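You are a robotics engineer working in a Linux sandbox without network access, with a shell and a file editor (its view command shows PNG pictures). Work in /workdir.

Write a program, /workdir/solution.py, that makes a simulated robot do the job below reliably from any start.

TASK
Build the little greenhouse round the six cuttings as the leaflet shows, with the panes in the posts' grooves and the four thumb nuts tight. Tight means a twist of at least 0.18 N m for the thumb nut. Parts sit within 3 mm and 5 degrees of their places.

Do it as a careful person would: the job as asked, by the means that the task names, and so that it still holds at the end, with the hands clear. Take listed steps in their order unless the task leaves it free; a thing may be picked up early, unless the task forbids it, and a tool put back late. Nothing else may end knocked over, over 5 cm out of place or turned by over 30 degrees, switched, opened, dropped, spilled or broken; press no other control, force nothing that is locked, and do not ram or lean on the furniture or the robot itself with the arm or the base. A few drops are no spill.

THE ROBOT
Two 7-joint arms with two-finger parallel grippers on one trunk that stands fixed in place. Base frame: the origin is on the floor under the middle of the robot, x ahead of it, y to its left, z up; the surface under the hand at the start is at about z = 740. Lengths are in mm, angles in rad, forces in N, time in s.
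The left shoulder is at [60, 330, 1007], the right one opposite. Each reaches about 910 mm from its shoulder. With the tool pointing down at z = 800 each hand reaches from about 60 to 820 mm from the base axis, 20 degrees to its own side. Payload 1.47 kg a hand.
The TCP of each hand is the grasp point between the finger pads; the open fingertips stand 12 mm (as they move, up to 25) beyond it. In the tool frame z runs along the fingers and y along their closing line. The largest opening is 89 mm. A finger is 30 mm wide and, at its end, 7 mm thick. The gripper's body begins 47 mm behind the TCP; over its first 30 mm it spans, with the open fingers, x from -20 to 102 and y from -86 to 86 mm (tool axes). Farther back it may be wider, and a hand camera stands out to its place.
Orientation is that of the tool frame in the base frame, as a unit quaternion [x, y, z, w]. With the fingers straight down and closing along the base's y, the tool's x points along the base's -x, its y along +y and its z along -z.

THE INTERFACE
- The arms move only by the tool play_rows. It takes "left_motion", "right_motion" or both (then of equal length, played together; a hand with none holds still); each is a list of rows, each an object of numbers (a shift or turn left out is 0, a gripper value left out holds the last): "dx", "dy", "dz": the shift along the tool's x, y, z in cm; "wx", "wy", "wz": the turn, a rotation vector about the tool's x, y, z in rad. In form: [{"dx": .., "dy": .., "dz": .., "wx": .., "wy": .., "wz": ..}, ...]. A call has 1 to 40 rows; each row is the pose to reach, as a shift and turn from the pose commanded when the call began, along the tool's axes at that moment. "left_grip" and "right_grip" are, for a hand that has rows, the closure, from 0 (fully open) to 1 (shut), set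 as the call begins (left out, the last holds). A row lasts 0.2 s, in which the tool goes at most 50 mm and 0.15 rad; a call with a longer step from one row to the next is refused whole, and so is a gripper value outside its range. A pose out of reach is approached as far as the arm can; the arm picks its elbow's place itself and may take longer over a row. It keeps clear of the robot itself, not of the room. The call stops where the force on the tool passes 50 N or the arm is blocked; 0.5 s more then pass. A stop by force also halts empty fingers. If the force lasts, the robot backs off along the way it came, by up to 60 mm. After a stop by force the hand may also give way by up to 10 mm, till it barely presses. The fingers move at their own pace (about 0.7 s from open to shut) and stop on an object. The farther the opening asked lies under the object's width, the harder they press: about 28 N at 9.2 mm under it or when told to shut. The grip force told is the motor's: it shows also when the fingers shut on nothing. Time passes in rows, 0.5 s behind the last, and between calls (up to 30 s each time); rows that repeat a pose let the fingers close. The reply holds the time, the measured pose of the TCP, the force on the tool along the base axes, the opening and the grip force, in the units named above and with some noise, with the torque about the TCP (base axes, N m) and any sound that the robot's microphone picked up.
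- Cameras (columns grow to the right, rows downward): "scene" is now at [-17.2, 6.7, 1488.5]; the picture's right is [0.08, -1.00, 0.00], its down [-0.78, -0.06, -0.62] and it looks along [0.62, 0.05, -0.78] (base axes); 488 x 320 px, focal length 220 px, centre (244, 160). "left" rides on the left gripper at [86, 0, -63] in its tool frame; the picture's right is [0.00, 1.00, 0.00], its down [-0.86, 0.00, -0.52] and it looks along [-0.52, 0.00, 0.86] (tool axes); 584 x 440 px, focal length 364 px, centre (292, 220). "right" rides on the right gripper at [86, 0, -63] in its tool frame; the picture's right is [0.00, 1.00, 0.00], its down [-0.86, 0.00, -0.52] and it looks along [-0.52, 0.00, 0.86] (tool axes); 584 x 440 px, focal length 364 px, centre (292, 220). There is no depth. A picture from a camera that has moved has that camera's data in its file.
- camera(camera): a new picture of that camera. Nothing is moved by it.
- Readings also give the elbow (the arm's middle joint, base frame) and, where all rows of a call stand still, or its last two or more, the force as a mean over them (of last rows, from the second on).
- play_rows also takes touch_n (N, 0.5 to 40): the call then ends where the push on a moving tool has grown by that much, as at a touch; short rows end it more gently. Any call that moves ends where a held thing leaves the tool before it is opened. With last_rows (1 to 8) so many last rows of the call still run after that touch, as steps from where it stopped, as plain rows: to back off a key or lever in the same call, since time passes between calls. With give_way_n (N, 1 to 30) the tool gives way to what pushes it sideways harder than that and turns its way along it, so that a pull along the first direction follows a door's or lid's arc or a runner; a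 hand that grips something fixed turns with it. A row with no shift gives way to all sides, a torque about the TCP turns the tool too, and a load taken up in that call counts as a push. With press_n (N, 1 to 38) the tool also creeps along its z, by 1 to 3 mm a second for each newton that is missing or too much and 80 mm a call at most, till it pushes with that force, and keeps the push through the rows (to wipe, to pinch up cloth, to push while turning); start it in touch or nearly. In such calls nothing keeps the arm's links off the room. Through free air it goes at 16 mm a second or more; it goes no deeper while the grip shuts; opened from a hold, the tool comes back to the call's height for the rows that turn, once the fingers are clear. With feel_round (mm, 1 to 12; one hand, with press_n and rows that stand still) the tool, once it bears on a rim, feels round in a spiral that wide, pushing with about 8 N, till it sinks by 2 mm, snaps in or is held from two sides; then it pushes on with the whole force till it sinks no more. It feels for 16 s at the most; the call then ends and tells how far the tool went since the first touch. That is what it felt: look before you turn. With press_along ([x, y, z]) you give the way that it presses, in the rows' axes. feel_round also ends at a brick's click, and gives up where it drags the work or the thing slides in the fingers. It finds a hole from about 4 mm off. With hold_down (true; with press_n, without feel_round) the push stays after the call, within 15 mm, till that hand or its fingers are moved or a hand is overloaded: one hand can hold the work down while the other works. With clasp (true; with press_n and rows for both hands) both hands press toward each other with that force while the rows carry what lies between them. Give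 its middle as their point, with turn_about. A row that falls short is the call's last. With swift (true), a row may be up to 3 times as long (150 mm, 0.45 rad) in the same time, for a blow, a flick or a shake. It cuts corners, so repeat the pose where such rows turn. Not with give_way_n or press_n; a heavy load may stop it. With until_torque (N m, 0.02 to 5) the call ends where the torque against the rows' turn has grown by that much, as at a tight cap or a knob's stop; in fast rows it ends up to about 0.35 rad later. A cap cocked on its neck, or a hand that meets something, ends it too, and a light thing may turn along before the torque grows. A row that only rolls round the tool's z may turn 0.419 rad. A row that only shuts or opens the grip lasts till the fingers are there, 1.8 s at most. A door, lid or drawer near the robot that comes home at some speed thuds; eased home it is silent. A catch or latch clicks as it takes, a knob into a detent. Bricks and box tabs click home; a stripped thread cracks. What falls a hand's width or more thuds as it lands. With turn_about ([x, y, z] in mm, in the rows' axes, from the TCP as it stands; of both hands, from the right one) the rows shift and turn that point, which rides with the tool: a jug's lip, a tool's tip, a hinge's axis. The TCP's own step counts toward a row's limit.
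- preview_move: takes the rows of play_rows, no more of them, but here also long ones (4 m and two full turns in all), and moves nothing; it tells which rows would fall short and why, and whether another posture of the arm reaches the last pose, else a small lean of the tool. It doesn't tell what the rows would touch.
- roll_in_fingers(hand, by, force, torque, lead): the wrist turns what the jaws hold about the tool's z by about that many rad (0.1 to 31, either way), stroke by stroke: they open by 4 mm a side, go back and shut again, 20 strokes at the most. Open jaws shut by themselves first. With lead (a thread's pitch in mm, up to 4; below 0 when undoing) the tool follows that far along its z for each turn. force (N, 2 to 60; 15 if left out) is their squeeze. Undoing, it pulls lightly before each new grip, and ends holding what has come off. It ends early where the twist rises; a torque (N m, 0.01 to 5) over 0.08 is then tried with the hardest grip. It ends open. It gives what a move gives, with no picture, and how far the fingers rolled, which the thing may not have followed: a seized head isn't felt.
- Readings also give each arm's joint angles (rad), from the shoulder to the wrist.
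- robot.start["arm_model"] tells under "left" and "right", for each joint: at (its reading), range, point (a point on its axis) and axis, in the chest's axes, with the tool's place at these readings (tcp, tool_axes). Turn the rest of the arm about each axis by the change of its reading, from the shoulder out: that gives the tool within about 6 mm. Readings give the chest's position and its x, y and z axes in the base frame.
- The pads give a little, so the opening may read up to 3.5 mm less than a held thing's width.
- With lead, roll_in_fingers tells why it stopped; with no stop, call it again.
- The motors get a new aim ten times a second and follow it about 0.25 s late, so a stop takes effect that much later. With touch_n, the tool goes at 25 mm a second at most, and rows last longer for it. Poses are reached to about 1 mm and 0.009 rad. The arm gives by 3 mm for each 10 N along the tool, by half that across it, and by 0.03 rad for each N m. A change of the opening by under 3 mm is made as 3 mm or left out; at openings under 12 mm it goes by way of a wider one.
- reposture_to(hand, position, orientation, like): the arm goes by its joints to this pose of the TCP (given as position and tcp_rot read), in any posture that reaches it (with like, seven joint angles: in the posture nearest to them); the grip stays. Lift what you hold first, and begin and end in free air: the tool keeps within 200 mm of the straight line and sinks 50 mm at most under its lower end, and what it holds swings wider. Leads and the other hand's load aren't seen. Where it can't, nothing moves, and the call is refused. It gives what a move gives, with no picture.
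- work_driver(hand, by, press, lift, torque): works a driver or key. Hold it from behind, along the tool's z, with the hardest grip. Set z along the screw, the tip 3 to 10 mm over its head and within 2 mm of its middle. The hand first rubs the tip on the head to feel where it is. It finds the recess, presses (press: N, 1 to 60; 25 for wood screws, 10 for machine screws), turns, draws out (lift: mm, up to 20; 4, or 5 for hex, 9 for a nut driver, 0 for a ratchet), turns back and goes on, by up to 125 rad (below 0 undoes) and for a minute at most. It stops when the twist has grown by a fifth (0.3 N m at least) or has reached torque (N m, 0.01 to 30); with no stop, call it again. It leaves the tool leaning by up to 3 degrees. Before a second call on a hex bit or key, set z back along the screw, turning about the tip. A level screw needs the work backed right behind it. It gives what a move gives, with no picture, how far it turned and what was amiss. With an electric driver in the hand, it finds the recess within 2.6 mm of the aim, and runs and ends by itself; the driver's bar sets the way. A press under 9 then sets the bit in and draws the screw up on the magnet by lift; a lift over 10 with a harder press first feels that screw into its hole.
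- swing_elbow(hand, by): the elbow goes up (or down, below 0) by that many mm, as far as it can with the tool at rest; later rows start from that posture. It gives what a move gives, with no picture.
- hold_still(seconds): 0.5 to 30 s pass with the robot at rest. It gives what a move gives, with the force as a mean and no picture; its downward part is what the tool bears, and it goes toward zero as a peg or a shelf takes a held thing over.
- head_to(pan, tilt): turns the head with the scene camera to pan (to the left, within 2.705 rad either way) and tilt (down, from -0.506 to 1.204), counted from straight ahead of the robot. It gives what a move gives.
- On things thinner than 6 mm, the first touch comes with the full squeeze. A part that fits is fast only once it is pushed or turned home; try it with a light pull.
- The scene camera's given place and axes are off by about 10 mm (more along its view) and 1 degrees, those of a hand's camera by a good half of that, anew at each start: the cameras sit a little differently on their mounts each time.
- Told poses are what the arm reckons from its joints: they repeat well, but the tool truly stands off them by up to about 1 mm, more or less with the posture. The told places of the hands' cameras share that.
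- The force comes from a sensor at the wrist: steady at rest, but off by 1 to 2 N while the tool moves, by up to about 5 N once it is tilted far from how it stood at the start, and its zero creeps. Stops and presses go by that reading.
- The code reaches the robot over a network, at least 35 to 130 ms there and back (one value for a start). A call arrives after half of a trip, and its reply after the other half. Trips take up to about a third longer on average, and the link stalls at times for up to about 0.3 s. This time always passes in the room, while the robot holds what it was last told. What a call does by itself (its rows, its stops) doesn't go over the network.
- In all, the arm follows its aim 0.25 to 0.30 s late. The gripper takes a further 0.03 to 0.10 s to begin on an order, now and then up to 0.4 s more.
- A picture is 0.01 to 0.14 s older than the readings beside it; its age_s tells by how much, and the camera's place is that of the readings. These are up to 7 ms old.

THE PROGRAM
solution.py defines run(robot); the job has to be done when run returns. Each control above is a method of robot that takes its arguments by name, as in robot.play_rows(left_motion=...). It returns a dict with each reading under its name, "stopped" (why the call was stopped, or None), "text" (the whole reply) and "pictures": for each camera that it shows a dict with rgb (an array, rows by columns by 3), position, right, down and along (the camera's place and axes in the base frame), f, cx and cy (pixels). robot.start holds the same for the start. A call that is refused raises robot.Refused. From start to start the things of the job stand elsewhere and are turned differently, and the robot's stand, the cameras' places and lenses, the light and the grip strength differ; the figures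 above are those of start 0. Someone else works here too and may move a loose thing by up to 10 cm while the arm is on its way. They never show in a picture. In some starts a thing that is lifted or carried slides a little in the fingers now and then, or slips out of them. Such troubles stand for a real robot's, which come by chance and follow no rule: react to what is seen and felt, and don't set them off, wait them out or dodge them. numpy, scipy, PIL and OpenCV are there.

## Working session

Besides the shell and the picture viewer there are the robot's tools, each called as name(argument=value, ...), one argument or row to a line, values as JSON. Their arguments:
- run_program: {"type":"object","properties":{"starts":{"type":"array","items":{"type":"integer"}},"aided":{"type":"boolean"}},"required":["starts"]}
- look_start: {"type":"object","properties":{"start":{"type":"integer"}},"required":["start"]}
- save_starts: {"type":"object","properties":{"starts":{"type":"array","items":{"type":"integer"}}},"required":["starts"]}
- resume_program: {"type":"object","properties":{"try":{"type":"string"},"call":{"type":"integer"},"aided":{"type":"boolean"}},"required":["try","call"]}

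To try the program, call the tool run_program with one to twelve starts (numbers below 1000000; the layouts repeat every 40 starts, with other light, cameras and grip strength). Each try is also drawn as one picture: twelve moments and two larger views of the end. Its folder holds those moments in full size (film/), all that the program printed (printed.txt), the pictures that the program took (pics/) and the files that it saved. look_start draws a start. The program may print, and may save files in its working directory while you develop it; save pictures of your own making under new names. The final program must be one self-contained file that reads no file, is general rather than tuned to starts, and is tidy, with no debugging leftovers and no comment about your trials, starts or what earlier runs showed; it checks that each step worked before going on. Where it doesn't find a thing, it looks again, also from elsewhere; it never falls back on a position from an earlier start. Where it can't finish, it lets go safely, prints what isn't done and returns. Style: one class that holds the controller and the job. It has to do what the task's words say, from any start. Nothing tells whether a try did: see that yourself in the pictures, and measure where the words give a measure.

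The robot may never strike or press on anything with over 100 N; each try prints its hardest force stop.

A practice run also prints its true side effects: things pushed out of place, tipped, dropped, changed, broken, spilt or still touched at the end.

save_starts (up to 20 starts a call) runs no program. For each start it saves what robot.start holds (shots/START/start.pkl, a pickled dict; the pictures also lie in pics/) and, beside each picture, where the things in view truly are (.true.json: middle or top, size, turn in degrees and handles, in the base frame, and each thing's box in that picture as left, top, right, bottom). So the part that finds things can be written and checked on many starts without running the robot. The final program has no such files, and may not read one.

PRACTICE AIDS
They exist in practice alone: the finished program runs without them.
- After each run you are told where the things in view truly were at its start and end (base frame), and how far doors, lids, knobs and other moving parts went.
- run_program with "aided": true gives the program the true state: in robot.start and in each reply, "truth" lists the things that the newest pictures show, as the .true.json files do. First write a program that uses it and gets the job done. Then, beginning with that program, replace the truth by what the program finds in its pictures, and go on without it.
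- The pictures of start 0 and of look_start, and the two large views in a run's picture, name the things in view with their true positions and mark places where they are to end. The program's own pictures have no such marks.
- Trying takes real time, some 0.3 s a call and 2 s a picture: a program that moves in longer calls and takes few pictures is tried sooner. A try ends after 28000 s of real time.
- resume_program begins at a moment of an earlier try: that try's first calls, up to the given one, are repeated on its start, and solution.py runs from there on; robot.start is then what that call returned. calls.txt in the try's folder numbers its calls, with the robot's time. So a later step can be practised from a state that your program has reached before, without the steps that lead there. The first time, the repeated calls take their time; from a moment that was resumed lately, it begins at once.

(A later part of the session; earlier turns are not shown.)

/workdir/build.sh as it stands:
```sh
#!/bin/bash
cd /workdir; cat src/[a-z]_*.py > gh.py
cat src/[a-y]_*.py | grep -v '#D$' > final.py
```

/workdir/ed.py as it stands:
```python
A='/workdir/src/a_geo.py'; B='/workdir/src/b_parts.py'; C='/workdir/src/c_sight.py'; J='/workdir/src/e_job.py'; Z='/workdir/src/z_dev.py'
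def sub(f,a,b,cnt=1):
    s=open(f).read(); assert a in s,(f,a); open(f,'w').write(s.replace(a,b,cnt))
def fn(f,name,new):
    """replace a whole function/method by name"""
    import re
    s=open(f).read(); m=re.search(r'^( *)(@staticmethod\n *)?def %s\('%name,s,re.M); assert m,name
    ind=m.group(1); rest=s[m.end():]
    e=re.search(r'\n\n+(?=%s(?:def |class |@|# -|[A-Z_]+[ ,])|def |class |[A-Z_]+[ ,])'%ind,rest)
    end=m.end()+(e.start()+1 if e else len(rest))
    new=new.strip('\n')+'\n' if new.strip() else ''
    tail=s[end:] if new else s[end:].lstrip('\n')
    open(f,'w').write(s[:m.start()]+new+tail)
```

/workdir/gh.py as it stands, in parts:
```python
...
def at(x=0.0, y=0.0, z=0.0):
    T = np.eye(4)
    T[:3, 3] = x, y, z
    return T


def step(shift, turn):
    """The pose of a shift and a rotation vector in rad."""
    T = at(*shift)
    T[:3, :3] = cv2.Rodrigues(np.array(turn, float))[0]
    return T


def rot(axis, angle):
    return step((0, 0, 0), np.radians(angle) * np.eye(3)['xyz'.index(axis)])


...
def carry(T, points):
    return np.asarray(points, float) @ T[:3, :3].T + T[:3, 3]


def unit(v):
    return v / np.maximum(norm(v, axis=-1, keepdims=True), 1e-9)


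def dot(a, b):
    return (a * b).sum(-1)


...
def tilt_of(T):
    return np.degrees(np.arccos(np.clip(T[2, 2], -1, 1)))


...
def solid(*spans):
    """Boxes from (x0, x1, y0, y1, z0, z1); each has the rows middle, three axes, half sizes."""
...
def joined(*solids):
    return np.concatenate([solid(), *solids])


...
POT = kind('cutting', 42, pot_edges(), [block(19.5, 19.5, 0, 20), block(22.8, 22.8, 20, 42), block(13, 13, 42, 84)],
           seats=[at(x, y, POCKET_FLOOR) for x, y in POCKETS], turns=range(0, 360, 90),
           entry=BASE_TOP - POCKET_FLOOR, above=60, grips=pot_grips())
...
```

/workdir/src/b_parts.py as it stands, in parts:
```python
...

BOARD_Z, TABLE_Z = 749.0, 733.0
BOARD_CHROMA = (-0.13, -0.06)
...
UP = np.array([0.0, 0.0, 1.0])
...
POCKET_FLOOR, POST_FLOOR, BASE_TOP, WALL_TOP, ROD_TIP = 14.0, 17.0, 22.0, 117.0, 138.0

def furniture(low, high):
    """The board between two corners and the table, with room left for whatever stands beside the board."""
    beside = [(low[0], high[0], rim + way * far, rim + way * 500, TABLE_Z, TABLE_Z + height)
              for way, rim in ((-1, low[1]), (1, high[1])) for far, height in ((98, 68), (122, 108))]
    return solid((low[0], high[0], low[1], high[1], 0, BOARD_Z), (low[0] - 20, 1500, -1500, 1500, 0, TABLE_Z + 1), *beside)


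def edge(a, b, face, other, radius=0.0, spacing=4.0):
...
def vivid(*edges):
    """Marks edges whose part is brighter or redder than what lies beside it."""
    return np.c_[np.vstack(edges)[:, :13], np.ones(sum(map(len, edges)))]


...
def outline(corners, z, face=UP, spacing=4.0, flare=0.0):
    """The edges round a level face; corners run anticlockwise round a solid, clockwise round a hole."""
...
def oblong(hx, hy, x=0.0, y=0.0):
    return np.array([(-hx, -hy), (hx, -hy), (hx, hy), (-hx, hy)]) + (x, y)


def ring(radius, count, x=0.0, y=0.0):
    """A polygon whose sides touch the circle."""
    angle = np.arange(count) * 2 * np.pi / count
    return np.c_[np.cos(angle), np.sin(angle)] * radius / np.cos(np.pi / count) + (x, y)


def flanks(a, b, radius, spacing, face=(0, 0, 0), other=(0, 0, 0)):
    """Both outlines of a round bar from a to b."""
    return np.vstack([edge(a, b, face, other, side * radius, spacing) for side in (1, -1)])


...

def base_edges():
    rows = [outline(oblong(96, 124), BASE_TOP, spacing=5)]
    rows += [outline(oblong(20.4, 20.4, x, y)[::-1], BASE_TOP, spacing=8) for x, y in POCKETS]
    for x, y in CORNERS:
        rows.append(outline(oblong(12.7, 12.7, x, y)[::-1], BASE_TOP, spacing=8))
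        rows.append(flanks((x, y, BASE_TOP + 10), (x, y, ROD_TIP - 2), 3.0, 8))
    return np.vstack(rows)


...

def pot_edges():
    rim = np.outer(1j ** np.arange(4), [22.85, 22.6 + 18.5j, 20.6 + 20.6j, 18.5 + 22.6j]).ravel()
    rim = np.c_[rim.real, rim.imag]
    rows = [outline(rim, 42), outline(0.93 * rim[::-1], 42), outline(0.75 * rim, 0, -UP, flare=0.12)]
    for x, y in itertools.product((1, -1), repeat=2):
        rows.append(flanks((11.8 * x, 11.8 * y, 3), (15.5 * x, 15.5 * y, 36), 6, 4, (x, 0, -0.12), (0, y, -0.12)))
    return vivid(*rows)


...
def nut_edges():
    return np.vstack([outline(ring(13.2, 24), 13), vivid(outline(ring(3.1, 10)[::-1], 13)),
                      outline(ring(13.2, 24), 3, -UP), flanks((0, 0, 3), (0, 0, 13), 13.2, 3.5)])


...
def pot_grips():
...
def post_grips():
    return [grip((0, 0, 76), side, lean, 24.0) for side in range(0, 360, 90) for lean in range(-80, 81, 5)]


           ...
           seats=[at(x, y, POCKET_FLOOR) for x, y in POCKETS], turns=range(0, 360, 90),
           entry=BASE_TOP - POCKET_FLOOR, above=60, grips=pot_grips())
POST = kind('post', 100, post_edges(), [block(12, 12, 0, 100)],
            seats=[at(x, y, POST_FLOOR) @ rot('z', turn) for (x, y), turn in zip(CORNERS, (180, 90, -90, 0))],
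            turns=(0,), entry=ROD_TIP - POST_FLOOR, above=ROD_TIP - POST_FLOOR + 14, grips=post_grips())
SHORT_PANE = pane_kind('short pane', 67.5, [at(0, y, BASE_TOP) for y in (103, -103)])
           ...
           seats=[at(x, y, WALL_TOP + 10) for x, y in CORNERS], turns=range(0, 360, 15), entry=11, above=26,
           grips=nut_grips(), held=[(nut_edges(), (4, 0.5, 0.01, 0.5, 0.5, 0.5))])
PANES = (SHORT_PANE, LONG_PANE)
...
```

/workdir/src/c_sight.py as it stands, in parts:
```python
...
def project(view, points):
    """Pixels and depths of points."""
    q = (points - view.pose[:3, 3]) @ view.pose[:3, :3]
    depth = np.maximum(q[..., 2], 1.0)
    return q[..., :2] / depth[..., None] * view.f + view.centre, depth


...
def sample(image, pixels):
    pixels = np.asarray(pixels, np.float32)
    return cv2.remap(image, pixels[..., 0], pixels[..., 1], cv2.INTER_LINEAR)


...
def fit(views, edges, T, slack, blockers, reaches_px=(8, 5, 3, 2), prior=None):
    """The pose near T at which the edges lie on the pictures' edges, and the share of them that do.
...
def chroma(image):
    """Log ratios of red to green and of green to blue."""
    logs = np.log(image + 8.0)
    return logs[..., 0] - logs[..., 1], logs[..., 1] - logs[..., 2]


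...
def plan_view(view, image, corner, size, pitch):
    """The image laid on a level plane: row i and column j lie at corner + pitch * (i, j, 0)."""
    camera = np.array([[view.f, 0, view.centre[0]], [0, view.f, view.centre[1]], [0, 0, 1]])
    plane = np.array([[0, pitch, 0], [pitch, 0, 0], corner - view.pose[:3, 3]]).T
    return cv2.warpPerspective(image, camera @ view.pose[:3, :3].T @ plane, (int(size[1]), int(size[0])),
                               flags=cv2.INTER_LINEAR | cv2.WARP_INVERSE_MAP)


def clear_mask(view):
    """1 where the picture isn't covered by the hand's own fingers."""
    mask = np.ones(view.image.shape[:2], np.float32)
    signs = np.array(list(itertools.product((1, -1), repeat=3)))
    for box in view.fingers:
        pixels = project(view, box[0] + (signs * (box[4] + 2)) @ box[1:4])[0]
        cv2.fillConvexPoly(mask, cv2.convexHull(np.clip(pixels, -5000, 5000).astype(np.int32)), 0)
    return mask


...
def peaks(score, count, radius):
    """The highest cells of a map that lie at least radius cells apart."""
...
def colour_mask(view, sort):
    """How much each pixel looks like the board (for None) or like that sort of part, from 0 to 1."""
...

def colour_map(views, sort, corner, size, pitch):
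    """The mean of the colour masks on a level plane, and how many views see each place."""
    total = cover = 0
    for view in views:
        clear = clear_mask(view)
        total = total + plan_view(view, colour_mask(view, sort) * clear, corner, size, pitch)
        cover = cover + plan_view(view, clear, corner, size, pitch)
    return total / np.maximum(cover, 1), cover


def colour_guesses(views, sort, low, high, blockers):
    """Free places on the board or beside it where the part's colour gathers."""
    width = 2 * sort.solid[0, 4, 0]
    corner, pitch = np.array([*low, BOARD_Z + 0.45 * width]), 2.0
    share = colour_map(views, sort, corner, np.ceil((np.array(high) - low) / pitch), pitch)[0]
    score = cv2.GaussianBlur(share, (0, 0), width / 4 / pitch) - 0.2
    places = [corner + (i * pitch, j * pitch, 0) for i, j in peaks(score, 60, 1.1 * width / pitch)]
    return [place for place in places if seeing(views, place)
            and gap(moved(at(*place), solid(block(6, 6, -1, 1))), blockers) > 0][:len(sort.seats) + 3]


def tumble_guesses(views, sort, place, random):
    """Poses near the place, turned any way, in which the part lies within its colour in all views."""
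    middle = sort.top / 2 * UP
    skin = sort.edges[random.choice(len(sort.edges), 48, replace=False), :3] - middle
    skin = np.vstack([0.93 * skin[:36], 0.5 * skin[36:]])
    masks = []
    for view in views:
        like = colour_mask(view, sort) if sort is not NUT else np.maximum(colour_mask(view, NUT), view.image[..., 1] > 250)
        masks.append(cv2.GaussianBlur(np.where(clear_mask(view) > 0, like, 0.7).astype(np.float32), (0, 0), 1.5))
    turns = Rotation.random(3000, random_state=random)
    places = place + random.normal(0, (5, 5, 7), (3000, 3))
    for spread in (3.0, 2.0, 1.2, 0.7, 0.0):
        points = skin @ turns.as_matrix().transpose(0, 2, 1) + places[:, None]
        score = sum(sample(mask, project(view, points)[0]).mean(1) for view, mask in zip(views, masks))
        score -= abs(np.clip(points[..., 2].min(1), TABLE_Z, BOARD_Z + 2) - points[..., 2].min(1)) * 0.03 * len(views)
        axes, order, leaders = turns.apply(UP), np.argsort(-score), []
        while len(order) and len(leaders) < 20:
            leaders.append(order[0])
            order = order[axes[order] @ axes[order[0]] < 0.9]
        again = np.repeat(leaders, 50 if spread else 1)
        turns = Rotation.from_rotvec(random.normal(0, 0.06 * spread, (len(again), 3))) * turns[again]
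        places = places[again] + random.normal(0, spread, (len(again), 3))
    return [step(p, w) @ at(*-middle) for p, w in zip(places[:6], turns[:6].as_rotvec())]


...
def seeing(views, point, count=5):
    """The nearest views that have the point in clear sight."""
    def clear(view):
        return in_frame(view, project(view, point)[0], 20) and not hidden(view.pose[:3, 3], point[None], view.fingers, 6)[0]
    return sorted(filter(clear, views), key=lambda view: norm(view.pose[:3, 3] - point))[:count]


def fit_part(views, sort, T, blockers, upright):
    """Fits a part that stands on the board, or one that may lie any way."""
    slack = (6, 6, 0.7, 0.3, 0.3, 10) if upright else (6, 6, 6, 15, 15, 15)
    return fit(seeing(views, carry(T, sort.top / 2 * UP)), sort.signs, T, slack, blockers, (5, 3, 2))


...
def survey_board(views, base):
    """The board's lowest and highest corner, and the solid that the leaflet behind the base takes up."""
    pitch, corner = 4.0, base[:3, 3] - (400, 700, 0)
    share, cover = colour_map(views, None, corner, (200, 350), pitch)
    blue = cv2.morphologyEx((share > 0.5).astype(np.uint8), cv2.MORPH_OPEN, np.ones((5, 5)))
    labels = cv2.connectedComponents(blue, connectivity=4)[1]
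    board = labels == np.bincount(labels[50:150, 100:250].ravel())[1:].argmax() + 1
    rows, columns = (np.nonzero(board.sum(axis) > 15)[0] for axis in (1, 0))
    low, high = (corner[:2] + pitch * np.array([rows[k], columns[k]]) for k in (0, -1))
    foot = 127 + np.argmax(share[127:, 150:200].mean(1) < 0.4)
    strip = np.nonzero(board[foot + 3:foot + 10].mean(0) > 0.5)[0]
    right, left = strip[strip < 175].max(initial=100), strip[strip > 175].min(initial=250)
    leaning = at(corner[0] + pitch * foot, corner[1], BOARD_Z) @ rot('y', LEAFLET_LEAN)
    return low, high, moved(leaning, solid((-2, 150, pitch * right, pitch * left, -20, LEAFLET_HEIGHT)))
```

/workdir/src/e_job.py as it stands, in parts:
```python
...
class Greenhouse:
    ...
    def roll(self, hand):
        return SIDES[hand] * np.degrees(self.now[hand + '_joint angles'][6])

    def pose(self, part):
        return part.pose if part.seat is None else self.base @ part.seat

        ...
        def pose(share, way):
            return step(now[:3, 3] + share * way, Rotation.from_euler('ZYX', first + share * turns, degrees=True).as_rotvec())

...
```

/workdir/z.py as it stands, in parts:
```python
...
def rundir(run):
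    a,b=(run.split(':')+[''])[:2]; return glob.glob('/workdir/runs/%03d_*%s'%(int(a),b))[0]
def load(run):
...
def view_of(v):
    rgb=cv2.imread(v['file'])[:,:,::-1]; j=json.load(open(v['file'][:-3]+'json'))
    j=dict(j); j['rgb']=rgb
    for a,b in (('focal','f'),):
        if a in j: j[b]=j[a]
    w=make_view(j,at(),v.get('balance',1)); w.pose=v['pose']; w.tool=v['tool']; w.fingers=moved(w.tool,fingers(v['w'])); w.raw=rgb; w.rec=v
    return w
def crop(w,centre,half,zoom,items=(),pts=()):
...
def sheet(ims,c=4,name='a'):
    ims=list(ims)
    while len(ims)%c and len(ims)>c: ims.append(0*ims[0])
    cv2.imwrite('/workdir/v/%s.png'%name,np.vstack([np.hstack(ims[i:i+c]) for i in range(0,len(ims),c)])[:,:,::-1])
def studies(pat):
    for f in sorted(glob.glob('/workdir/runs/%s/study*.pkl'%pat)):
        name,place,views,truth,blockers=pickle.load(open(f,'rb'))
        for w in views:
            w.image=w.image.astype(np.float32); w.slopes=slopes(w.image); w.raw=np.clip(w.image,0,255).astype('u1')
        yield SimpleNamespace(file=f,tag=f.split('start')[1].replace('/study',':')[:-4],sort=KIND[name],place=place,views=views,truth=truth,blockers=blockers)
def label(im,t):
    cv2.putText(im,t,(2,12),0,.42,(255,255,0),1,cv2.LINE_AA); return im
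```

View /workdir/v/a.png

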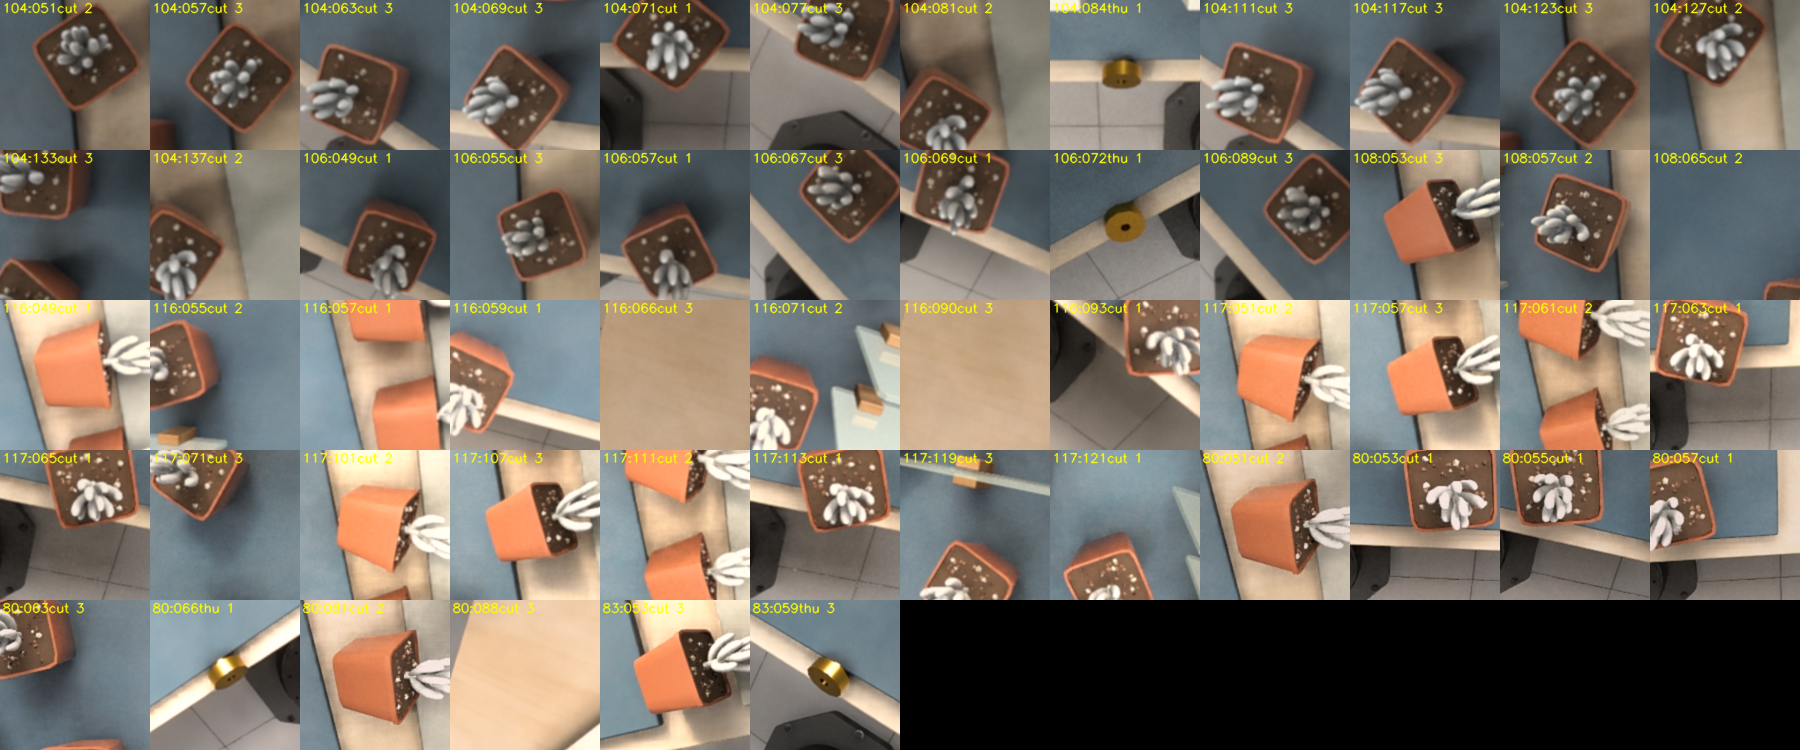

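```bash
cd /workdir && for s in 104 106 116; do grep 'add cut' runs/022_start$s/log.txt | cut -c1-110 | head -9; done; grep -h 'measure cut' runs/017*/log.txt | awk '{printf "%s ", $5}'; cat > t.py <<'EOF'
from z import *
ims=[]
for run in ('22:104','22:106'):
    V=load(run); vs=[view_of(v) for n,v in V.items() if n<=47 and (n==8 or 17<=n<=29 or n>37)]
    rec=V[max(V)]; base=rec['base']; truth=V[47]['truth']
    for t in json.load(open(glob.glob(rundir(run)+'/pics/000_scene.true.json')[0]))['things'] if glob.glob(rundir(run)+'/pics/000_scene.true.json') else V[8]['truth']:
        pass
    allt=[]
    for v in V.values():
        for t in v['truth']:
            if 'cut' in t['name'] and not any(norm(np.subtract(t['centre'],o['centre']))<3 for o in allt): allt.append(t)
    for t in allt:
        if t['tilt']: continue
        T=at(*t['centre'])@rot('z',t['yaw'])@at(z=-42); near=seeing(vs,carry(T,[0,0,21]))
        F,s=fit_part(vs,POT,T,solid(),True); w=near[0]
        ims.append(label(crop(w,project(w,carry(T,[0,0,30]))[0],(40,40),3,[(POT.edges,F)]),'%.2f n%d %s'%(s,len(near),np.round((F-T)[:3,3],1))))
sheet(ims,5)
EOF
python3 t.py
```

```text
47 77s  add cutting 0.51 True [-109.88 -390.2 -0.11] 0.01 err [-0.6 1. -0.1] yaw -0 tilt 0/0
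47 77s  add cutting 0.48 True [-171.88 -0.23 -0.18] 0.02 err [-0.6 -0. -0.2] yaw -1 tilt 0/0
51 95s  add cutting 0.37 True [28.84 -461.56 -1.82] 24.83 err [-2.3 -1. 0.3] yaw -3 tilt 25/20
69 116s  add cutting 0.39 False [-182.85 -374.96 -3.85] 5.90 err [-0.1 0.7 -4.1] yaw -1 tilt 6/0
71 118s  add cutting 0.31 False [-195.71 -379. 39.75] 172.95 err far
47 74s  add cutting 0.54 True [-140.65 -135.49 -1.1] 0.04 err [0.6 0.3 -1.1] yaw -0 tilt 0/0
47 74s  add cutting 0.48 True [17.29 -179.24 -1.] 0.05 err [0.5 0.6 -1.] yaw 0 tilt 0/0
47 74s  add cutting 0.47 True [214.93 -284.09 0.16] 0.01 err [-0.8 -0.3 0.2] yaw 0 tilt 0/0
47 72s  add cutting 0.55 True [-24.06 -196.58 -1.05] 0.05 err [0.2 0.6 -1.1] yaw 1 tilt 0/0
47 72s  add cutting 0.53 True [-186.08 -149.63 -0.5] 0.03 err [0.1 0.5 -0.5] yaw 0 tilt 0/0
47 72s  add cutting 0.50 True [-186.01 -259.27 -0.37] 0.05 err [0.2 0.9 -0.4] yaw 3 tilt 0/0
47 72s  add cutting 0.47 True [173.22 -370.37 -0.63] 0.01 err [-0.6 0.8 -0.6] yaw 0 tilt 0/0
49 89s  add cutting 0.45 False [-82.01 -460.71 9.42] 89.28 err [-5.4 4.5 -4.] yaw 0 tilt 89/83
51 90s  add cutting 0.30 True [-146.62 -492. 0.36] 56.21 err [-18.9 26.1 9.7] yaw -12 tilt 56/83
0.63 0.60 0.60 0.51 0.60 0.56 0.66 0.54 0.66 0.61 0.05 0.58 0.52 0.65 0.58 0.62 0.51 0.61 0.59 0.69 0.64 0.68 0.63 0.45 0.50 0.64 0.64 0.57 0.68 0.48 0.64 0.53 0.66 0.52 0.69 0.64 0.63 0.56 0.74 0.66 
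```

View /workdir/v/a.png

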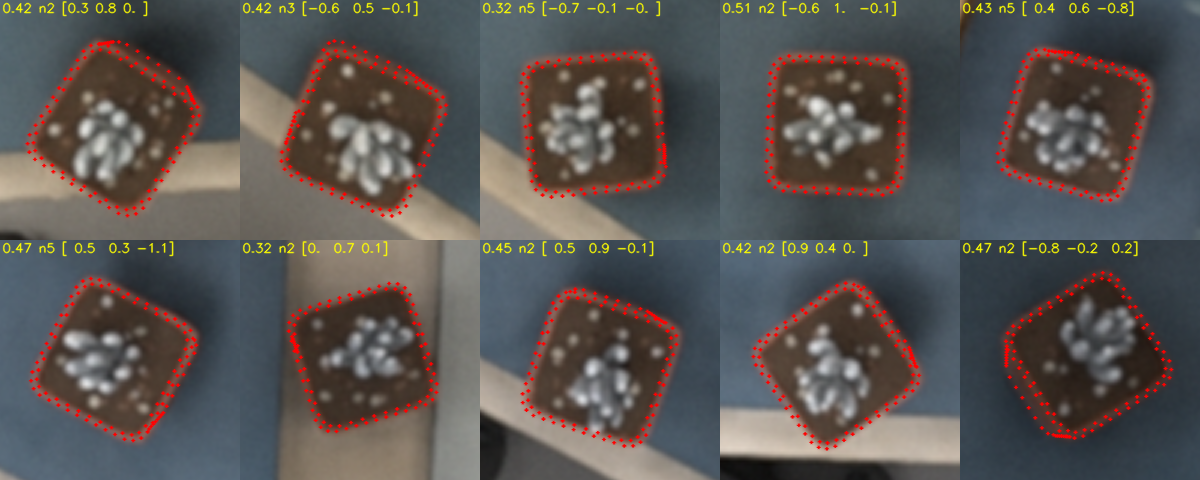

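```bash
cd /workdir && cat > t.py <<'EOF'
from z import *
S={s.tag:s for s in studies('022_*')}
cols=[]
for tag in ('104:051','106:055','108:053','116:049','116:066','117:057','80:051','83:053','104:084','106:072','80:066','83:059'):
    s=S[tag]; w=s.views[-1]; c=project(w,s.place)[0]; r,y=chroma(w.image); col=[crop(w,c,(75,75),1)]
    for m in (colour_mask(w,s.sort), 0.5+2.5*(r-y), 0.2+1.2*r):
        w.raw=np.dstack([np.clip(255*m,0,255)]*3).astype('u1'); col.append(crop(w,c,(75,75),1))
    cols.append(np.vstack(col))
sheet(cols,12)
EOF
python3 t.py
```

```text
(no output)
```

View /workdir/v/a.png

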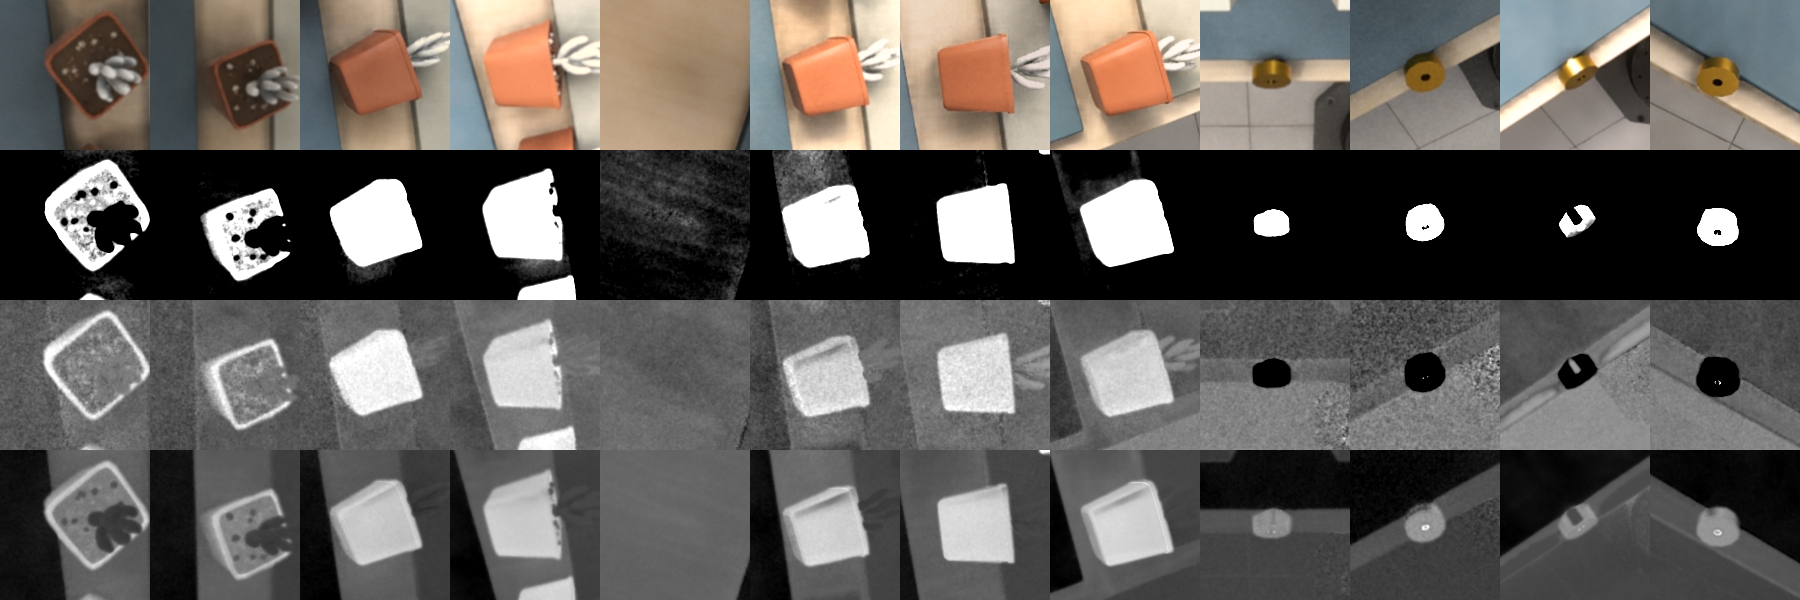

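```bash
cd /workdir && cat > e1.py <<'EOF'
from ed import *
sub(B,"BOARD_Z, TABLE_Z = 749.0, 733.0","BOARD_Z, TABLE_Z = 749.0, 740.0")
fn(B,'furniture','''
def furniture(low, high):
    """The board between two corners and the table, with room left for whatever stands beside the board."""
    beside = [(low[0], high[0], rim + way * far, rim + way * 500, TABLE_Z, TABLE_Z + height)
              for way, rim in ((-1, low[1]), (1, high[1])) for far, height in ((58, 9), (98, 61), (122, 101))]
    return solid((low[0], high[0], low[1], high[1], 0, BOARD_Z), (low[0] - 20, 1500, -1500, 1500, 0, TABLE_Z), *beside)
''')
sub(B,'''def base_edges():''','''def skin(corners, profile, pieces=1):
    """Patches (middle, outward area) of the surface that an outline sweeps along a profile of (scale, z)."""
    corners = np.vstack([np.linspace(a, b, pieces, endpoint=False) for a, b in zip(corners, np.roll(corners, -1, 0))])
    grid = np.array([np.c_[scale * corners, np.full(len(corners), z)] for scale, z in profile])
    a, b, c, d = grid[:-1], np.roll(grid[:-1], -1, 1), np.roll(grid[1:], -1, 1), grid[1:]
    return np.concatenate([(a + b + c + d) / 4, np.cross(c - a, d - b) / 2], 2).reshape(-1, 6)


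def base_edges():''')
fn(B,'pot_edges','''
def pot_rim():
    rim = np.outer(1j ** np.arange(4), [22.85, 22.6 + 18.5j, 20.6 + 20.6j, 18.5 + 22.6j]).ravel()
    return np.c_[rim.real, rim.imag]


def pot_edges():
    rim = pot_rim()
    rows = [outline(rim, 42), outline(0.93 * rim[::-1], 42), outline(0.75 * rim, 0, -UP, flare=0.12)]
    for x, y in itertools.product((1, -1), repeat=2):
        rows.append(flanks((11.8 * x, 11.8 * y, 3), (15.5 * x, 15.5 * y, 36), 6, 4, (x, 0, -0.12), (0, y, -0.12)))
    return vivid(*rows)


def pot_skins():
    rim = 22.85 * np.array([(1, -0.9), (1, 0), (1, 0.9), (0.9, 1), (0, 1), (-0.9, 1)])
    rim = np.vstack([rim, -rim])
    wall = [(0, 0), (0.4, 0), (0.65, 0), (0.75, 0), (0.78, 5), (0.84, 16), (0.9, 27), (0.96, 37), (1, 42), (0.91, 42)]
    return {'clay': skin(rim, wall, 2), 'soil': skin(rim, [(0.91, 42), (0.75, 42), (0.45, 42), (0, 42)], 2)}
''')
sub(B,"entry=BASE_TOP - POCKET_FLOOR, above=60, grips=pot_grips())","entry=BASE_TOP - POCKET_FLOOR, above=60, grips=pot_grips(), colour='pot', skins=pot_skins())")
sub(B,"above=ROD_TIP - POST_FLOOR + 14, grips=post_grips())","above=ROD_TIP - POST_FLOOR + 14, grips=post_grips(), colour='white',\n            skins={'white': skin(oblong(12, 12), [(0, 0), *((1, z) for z in range(0, 101, 10)), (0, 100)], 4)})")
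sub(B,"held=[(nut_edges(), (4, 0.5, 0.01, 0.5, 0.5, 0.5))])","""held=[(nut_edges(), (4, 0.5, 0.01, 0.5, 0.5, 0.5))], colour='brass',
           skins={'brass': skin(ring(13.2, 20), [(0.2, 0), (0.5, 0), (0.5, 3), (0.8, 3), (1, 3), (1, 6), (1, 10),
                                                 (1, 13), (0.8, 13), (0.5, 13), (0.2, 13)])})""")
fn(C,'clear_mask','''
def clear_mask(view, boxes=solid()):
    """1 where the picture is covered neither by the hand's own fingers nor by the boxes."""
    mask = np.ones(view.image.shape[:2], np.float32)
    signs = np.array(list(itertools.product((1, -1), repeat=3)))
    for box in joined(view.fingers, boxes):
        pixels, depth = project(view, box[0] + (signs * (box[4] + 2)) @ box[1:4])
        if depth.max() > 20:
            cv2.fillConvexPoly(mask, cv2.convexHull(np.clip(pixels, -5000, 5000).astype(np.int32)), 0)
    return mask
''')
fn(C,'colour_mask','''
def colour_mask(view, colour):
    """How much each pixel looks like that colour, from 0 to 1, with a half where it can't be told."""
    red, yellow = chroma(view.image)
    pot, white = np.minimum(red - 0.2, red - yellow + 0.03), np.minimum(red + 0.05, 0.12 - np.maximum(red, yellow))
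    like = {'board': lambda: np.minimum(-0.02 - red, 0.06 - yellow),
            'pot': lambda: pot,
            'clay': lambda: np.minimum(red - 0.25, red - yellow - 0.08),
            'soil': lambda: np.maximum(np.minimum(pot, 0.1 - red + yellow), np.minimum(white, 0)),
            'brass': lambda: np.where(view.image[..., 1] > 245, 0, np.minimum(yellow - red - 0.3, yellow - 0.45)),
            'white': lambda: white}[colour]()
    return np.clip(0.5 + 10 * like, 0, 1).astype(np.float32)
''')
fn(C,'colour_map','''
def colour_map(views, colour, corner, size, pitch, known=solid()):
    """The share of the views that show the colour at each place of a level plane, known things aside."""
    total = cover = 0
    for view in views:
        clear = clear_mask(view, known)
        total = total + plan_view(view, colour_mask(view, colour) * clear, corner, size, pitch)
        cover = cover + plan_view(view, clear, corner, size, pitch)
    return total / np.maximum(cover, 1)
''')
sub(C,"share, cover = colour_map(views, None, corner, (200, 350), pitch)","share = colour_map(views, 'board', corner, (200, 350), pitch)")
sub(C,"foot = 127 + np.argmax","foot = 125 + np.argmax")
sub(C,"board[foot + 3:foot + 10]","board[foot + 5:foot + 12]")
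fn(C,'colour_guesses','''
def colour_guesses(views, sort, low, high, known):
    """Places between low and high with a spot of the part's colour and size that isn't a known thing."""
    width = 2 * sort.solid[0, 4, 0]
    corner, pitch = np.array([*low, BOARD_Z + 0.4 * width]), 2.0
    share = colour_map(views, sort.colour, corner, np.ceil((np.array(high) - low) / pitch), pitch, known)
    near, far = (cv2.GaussianBlur(share, (0, 0), width * spread / pitch) for spread in (0.25, 0.8))
    places = [corner + (i * pitch, j * pitch, 0) for i, j in peaks(near - far - 0.15, 12, 1.3 * width / pitch)]
    return [place for place in places if seeing(views, place)]
''')
fn(C,'tumble_guesses','''
def evidence(views, sort, known):
    """For each view and each colour of the part: 1 where the picture has it, -1 where not, 0 where unknown."""
    return [(view, patches, cv2.GaussianBlur((2 * colour_mask(view, colour) - 1) * clear_mask(view, known), (0, 0), 1.5))
            for view in views for colour, patches in sort.skins.items()]


def coverage(signs, turns, places):
    """For each pose: the area of the part that has the right colour less the rest, and the area in sight."""
    score = area = 0
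    for view, patches, sign in signs:
        points, normals = (np.float32(patches[:, k:k + 3] @ turns.transpose(0, 2, 1)) for k in (0, 3))
        points += places[:, None]
        shown = np.maximum(0, np.einsum('hni,hi->hn', normals, unit(view.pose[:3, 3] - places)))
        values = sample(sign, project(view, points)[0])
        score, area = score + dot(shown, values), area + dot(shown, values != 0)
    return score, area


def likeness(signs, T):
    """How well the part's colours show in that pose, from -1 to 1."""
    score, area = coverage(signs, T[None, :3, :3], T[None, :3, 3])
    return score[0] / max(area[0], 100)


def tumble_guesses(signs, sort, place, random):
    """Poses near the place, turned any way, in which the part covers its colours best."""
    middle = sort.top / 2 * UP

    def rate(turns, places):
        return coverage(signs, turns.as_matrix(), places - turns.apply(middle))[0]

    turns, places = Rotation.random(1500, random_state=random), place + random.normal(0, (12, 12, 8), (1500, 3))
    place = places[np.argsort(-rate(turns, places))[:20]].mean(0)
    places = place + random.normal(0, 3, (1500, 3))
    for spread in (3.0, 2.0, 1.5, 1.0, 0.6, 0.3, 0.0):
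        axes, order, leaders = turns.apply(UP), np.argsort(-rate(turns, places)), []
        while len(order) and len(leaders) < 10:
            leaders.append(order[0])
            order = order[axes[order] @ axes[order[0]] < 0.8]
        again = np.repeat(leaders, 60 if spread else 1)
        jolt = spread * (np.arange(len(again)) % 60 > 0)[:, None]
        turns = Rotation.from_rotvec(0.07 * jolt * random.normal(size=(len(again), 3))) * turns[again]
        places = places[again] + jolt * random.normal(size=(len(again), 3))
    return [step(p, w) @ at(*-middle) for p, w in zip(places[:3], turns[:3].as_rotvec())]


def fit_tumbled(views, sort, place, known, blockers, random):
    """The pose of a part near the place that may lie any way, and how well it shows."""
    signs, fits = evidence(views, sort, known), []
    for T in tumble_guesses(signs, sort, place, random):
        T, support = fit(views, sort.edges, T, (2, 2, 2, 5, 5, 5), blockers, (6, 4, 3, 2))
        fits.append((T, support, likeness(signs, T)))
    return max(fits, key=lambda found: found[1] + found[2])
''')
sub('z.py',"def label(","""def truth_of(s,T):
    c=carry(T,[0,0,{'cutting':42,'roof':16}.get(s.sort.name,s.sort.top/2)]); near=[t for t in s.truth if s.sort.name in t['name'] and norm(c-t['centre'])<40]
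    return '%s t%d/%d'%(np.round(c-near[0]['centre'],1),tilt_of(T),near[0]['tilt']) if near else 't%d z%d'%(tilt_of(T),c[2])
def label(""")
EOF
python3 e1.py; ./build.sh; cat > t.py <<'EOF'
from z import *
import time
S={s.tag:s for s in studies('022_*')}
ims=[]; rnd=np.random.default_rng(0)
for tag in '104:051 104:057 104:063 104:123 106:055 108:053 116:049 116:057 117:051 117:057 117:107 80:051 80:081 83:053 104:084 106:072 80:066 83:059'.split():
    s=S[tag]; t=time.time(); T,sup,like=fit_tumbled(s.views,s.sort,s.place,solid(),solid(),rnd)
    print(tag,len(s.views),'%.2f %.2f'%(sup,like),truth_of(s,T),'%.1fs'%(time.time()-t))
    w=s.views[-1]; h=60 if s.sort is POT else 30; ims.append(label(crop(w,project(w,carry(T,[0,0,s.sort.top/2]))[0],(h,h),120//h,[(s.sort.edges,T)]),tag))
sheet(ims,6)
EOF
OMP_NUM_THREADS=1 python3 t.py
```

```text
104:051 2 0.42 0.37 [-0.8  0.5 -1.8] t21/20 0.3s
104:057 3 0.50 0.41 [-0.3  0.6 -1.7] t11/13 0.4s
104:063 3 0.52 0.40 [-0.3  0.5 -2. ] t0/0 0.5s
104:123 3 0.46 0.39 [-0.1  0.6 -1.6] t12/13 0.5s
106:055 3 0.50 0.29 [-0.3 -0.2 -2.3] t1/0 0.5s
108:053 3 0.28 0.66 [-2.2  0.5 -4.3] t86/83 0.5s
116:049 1 0.42 0.78 [ -6.5   2.8 -11.7] t93/83 0.2s
116:057 1 0.64 0.62 [2.4 3.1 5.2] t82/83 0.2s
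117:051 2 0.28 0.47 [-4.4  0.3 -9.4] t71/69 0.3s
117:057 3 0.32 0.43 [-1.4  0.3 -4.3] t85/83 0.5s
117:107 3 0.35 0.48 [-0.3  0.3 -3.6] t85/83 0.5s
80:051 2 0.23 0.72 [ -2.   -2.1 -13.8] t77/66 0.3s
80:081 2 0.24 0.68 [-4.8 -0.5 -7.2] t73/66 0.3s
83:053 3 0.28 0.43 [-0.9  1.9 -4.5] t82/83 0.4s
104:084 1 0.57 0.68 t87 z743 0.1s
106:072 1 0.65 0.77 [-1.5  1.  -4.1] t24/20 0.1s
80:066 1 0.71 0.33 [-1.6  1.5 -4.9] t49/49 0.1s
83:059 3 0.67 0.47 [ 0.2 -0.2  0. ] t49/49 0.3s
```

View /workdir/v/a.png

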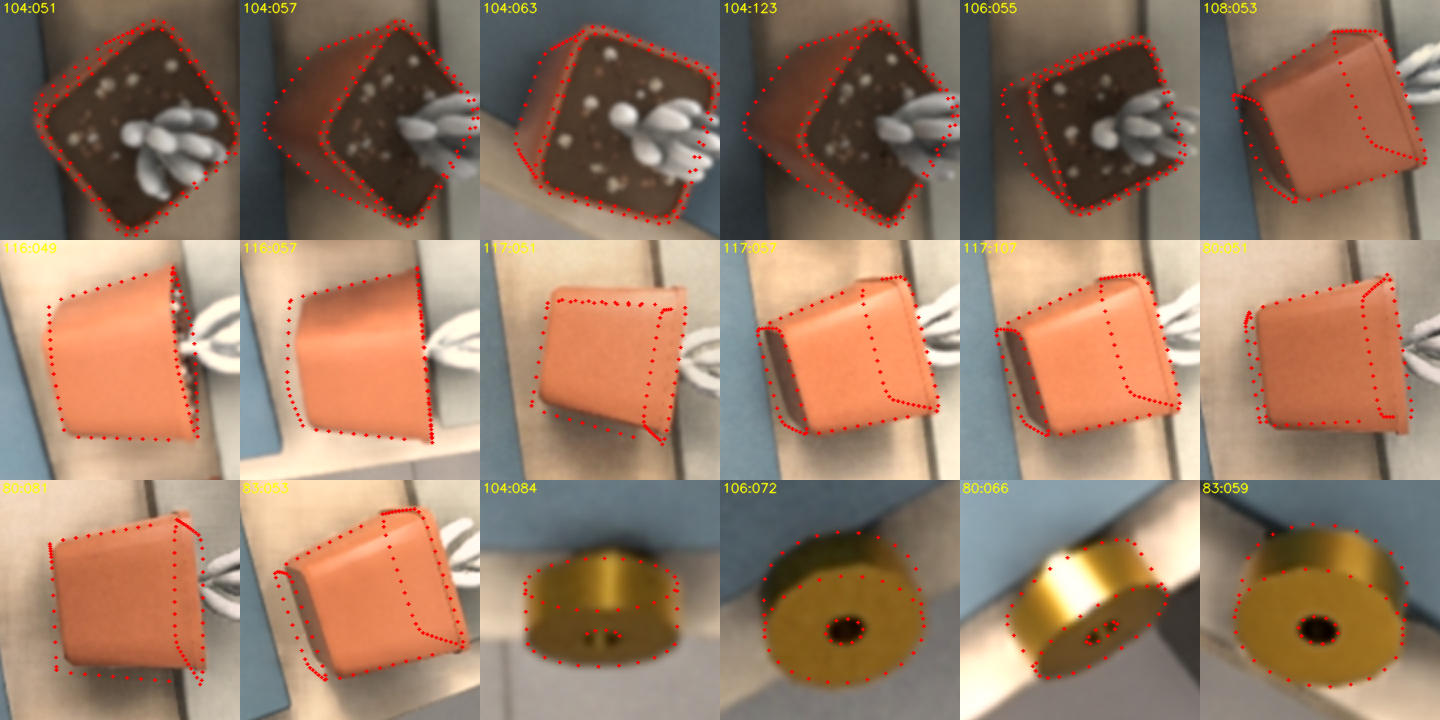

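```bash
cd /workdir && cat > t.py <<'EOF'
from z import *
S={s.tag:s for s in studies('022_*')}
def model(p):
    h,R,bulge,cr,inner,lip,top,bot,r=p
    def shape(R,b,c):
        q=np.outer(1j**np.arange(4),[R,R-b+(R-c)*1j,(R-b-0.29*c)*(1+1j),R-c+(R-b)*1j]).ravel(); return np.c_[q.real,q.imag]
    rim=shape(R,bulge,cr); ins=outline(inner*rim[::-1],h); ins[:,9:12]=ins[:,9:12]*1e-3+UP
    fl=(top-bot)/(h-lip)
    rows=[outline(rim,h),ins,outline(shape(bot,bulge,r),0,-UP,flare=fl)]
    for x,y in itertools.product((1,-1),repeat=2):
        a,b=bot-bulge-r+3*fl,top-bulge-r-2*fl
        rows.append(flanks((a*x,a*y,3),(b*x,b*y,h-lip-2),r,3,(x,0,-fl),(0,y,-fl)))
    return vivid(*rows)
p=np.array([40.5,22.8,0.25,4.3,0.93,4,21.5,17.5,4.5]); steps=np.array([.6,.25,.15,.8,.01,0,.4,.4,.8])
rnd=np.random.default_rng(0); cases=[]
for tag in '104:057 104:063 104:069 106:055 108:053 117:057 117:107 117:051 80:051 80:081 83:053 104:051'.split():
    s=S[tag]; POT.edges=model(p); T=fit_tumbled(s.views,s.sort,s.place,solid(),solid(),rnd)[0]; cases.append([s,T])
def score(p,keep=False):
    E=model(p); out=[]
    for c in cases:
        T,sup=fit(c[0].views,E,c[1],(3,3,3,5,5,5),solid(),(6,4,3,2)); out.append(sup)
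        if keep: c[1]=T
    return np.mean(out)
best=score(p,True)
for it in range(5):
    for k in np.nonzero(steps)[0]:
        for sg in (1,-1):
            q=p.copy(); q[k]+=sg*steps[k]*(1 if it<3 else .5); v=score(q)
            if v>best: p=q; best=score(p,True); break
    print(it,p,'%.3f'%best)
ims=[]
for s,T in cases:
    print(s.tag,truth_of(s,T)); w=s.views[-1]; ims.append(label(crop(w,project(w,carry(T,[0,0,21]))[0],(50,50),3,[(model(p),T)]),s.tag))
sheet(ims,6)
EOF
OMP_NUM_THREADS=1 python3 t.py
```

```text
0 [39.9  23.05  0.25  5.1   0.93  4.   21.9  17.5   3.7 ] 0.542
1 [39.3  23.05  0.25  5.1   0.93  4.   21.9  17.5   3.7 ] 0.550
2 [39.3  23.05  0.25  5.1   0.93  4.   21.9  17.5   3.7 ] 0.550
3 [39.6  23.05  0.25  5.5   0.93  4.   21.9  17.5   3.7 ] 0.550
4 [39.6  23.18  0.25  5.5   0.93  4.   21.9  17.5   3.7 ] 0.552
104:057 [-0.4 -0.   0.3] t13/13
104:063 [-0.6  0.4  0.2] t0/0
104:069 [-0.5  0.3  0.1] t0/0
106:055 [-0.5 -0.4  0. ] t0/0
108:053 [-0.7 -0.7 -0.3] t82/83
117:057 [-0.1 -1.  -0.5] t82/83
117:107 [-0.1 -1.2  0. ] t82/83
117:051 [-0.8 -0.1 -0.9] t69/69
80:051 [ 0.2 -1.5  0.5] t65/66
80:081 [ 0.1 -1.8  0.3] t65/66
83:053 [ 0.2 -0.6  0.3] t82/83
104:051 [-0.6 -0.4  0. ] t22/20
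```

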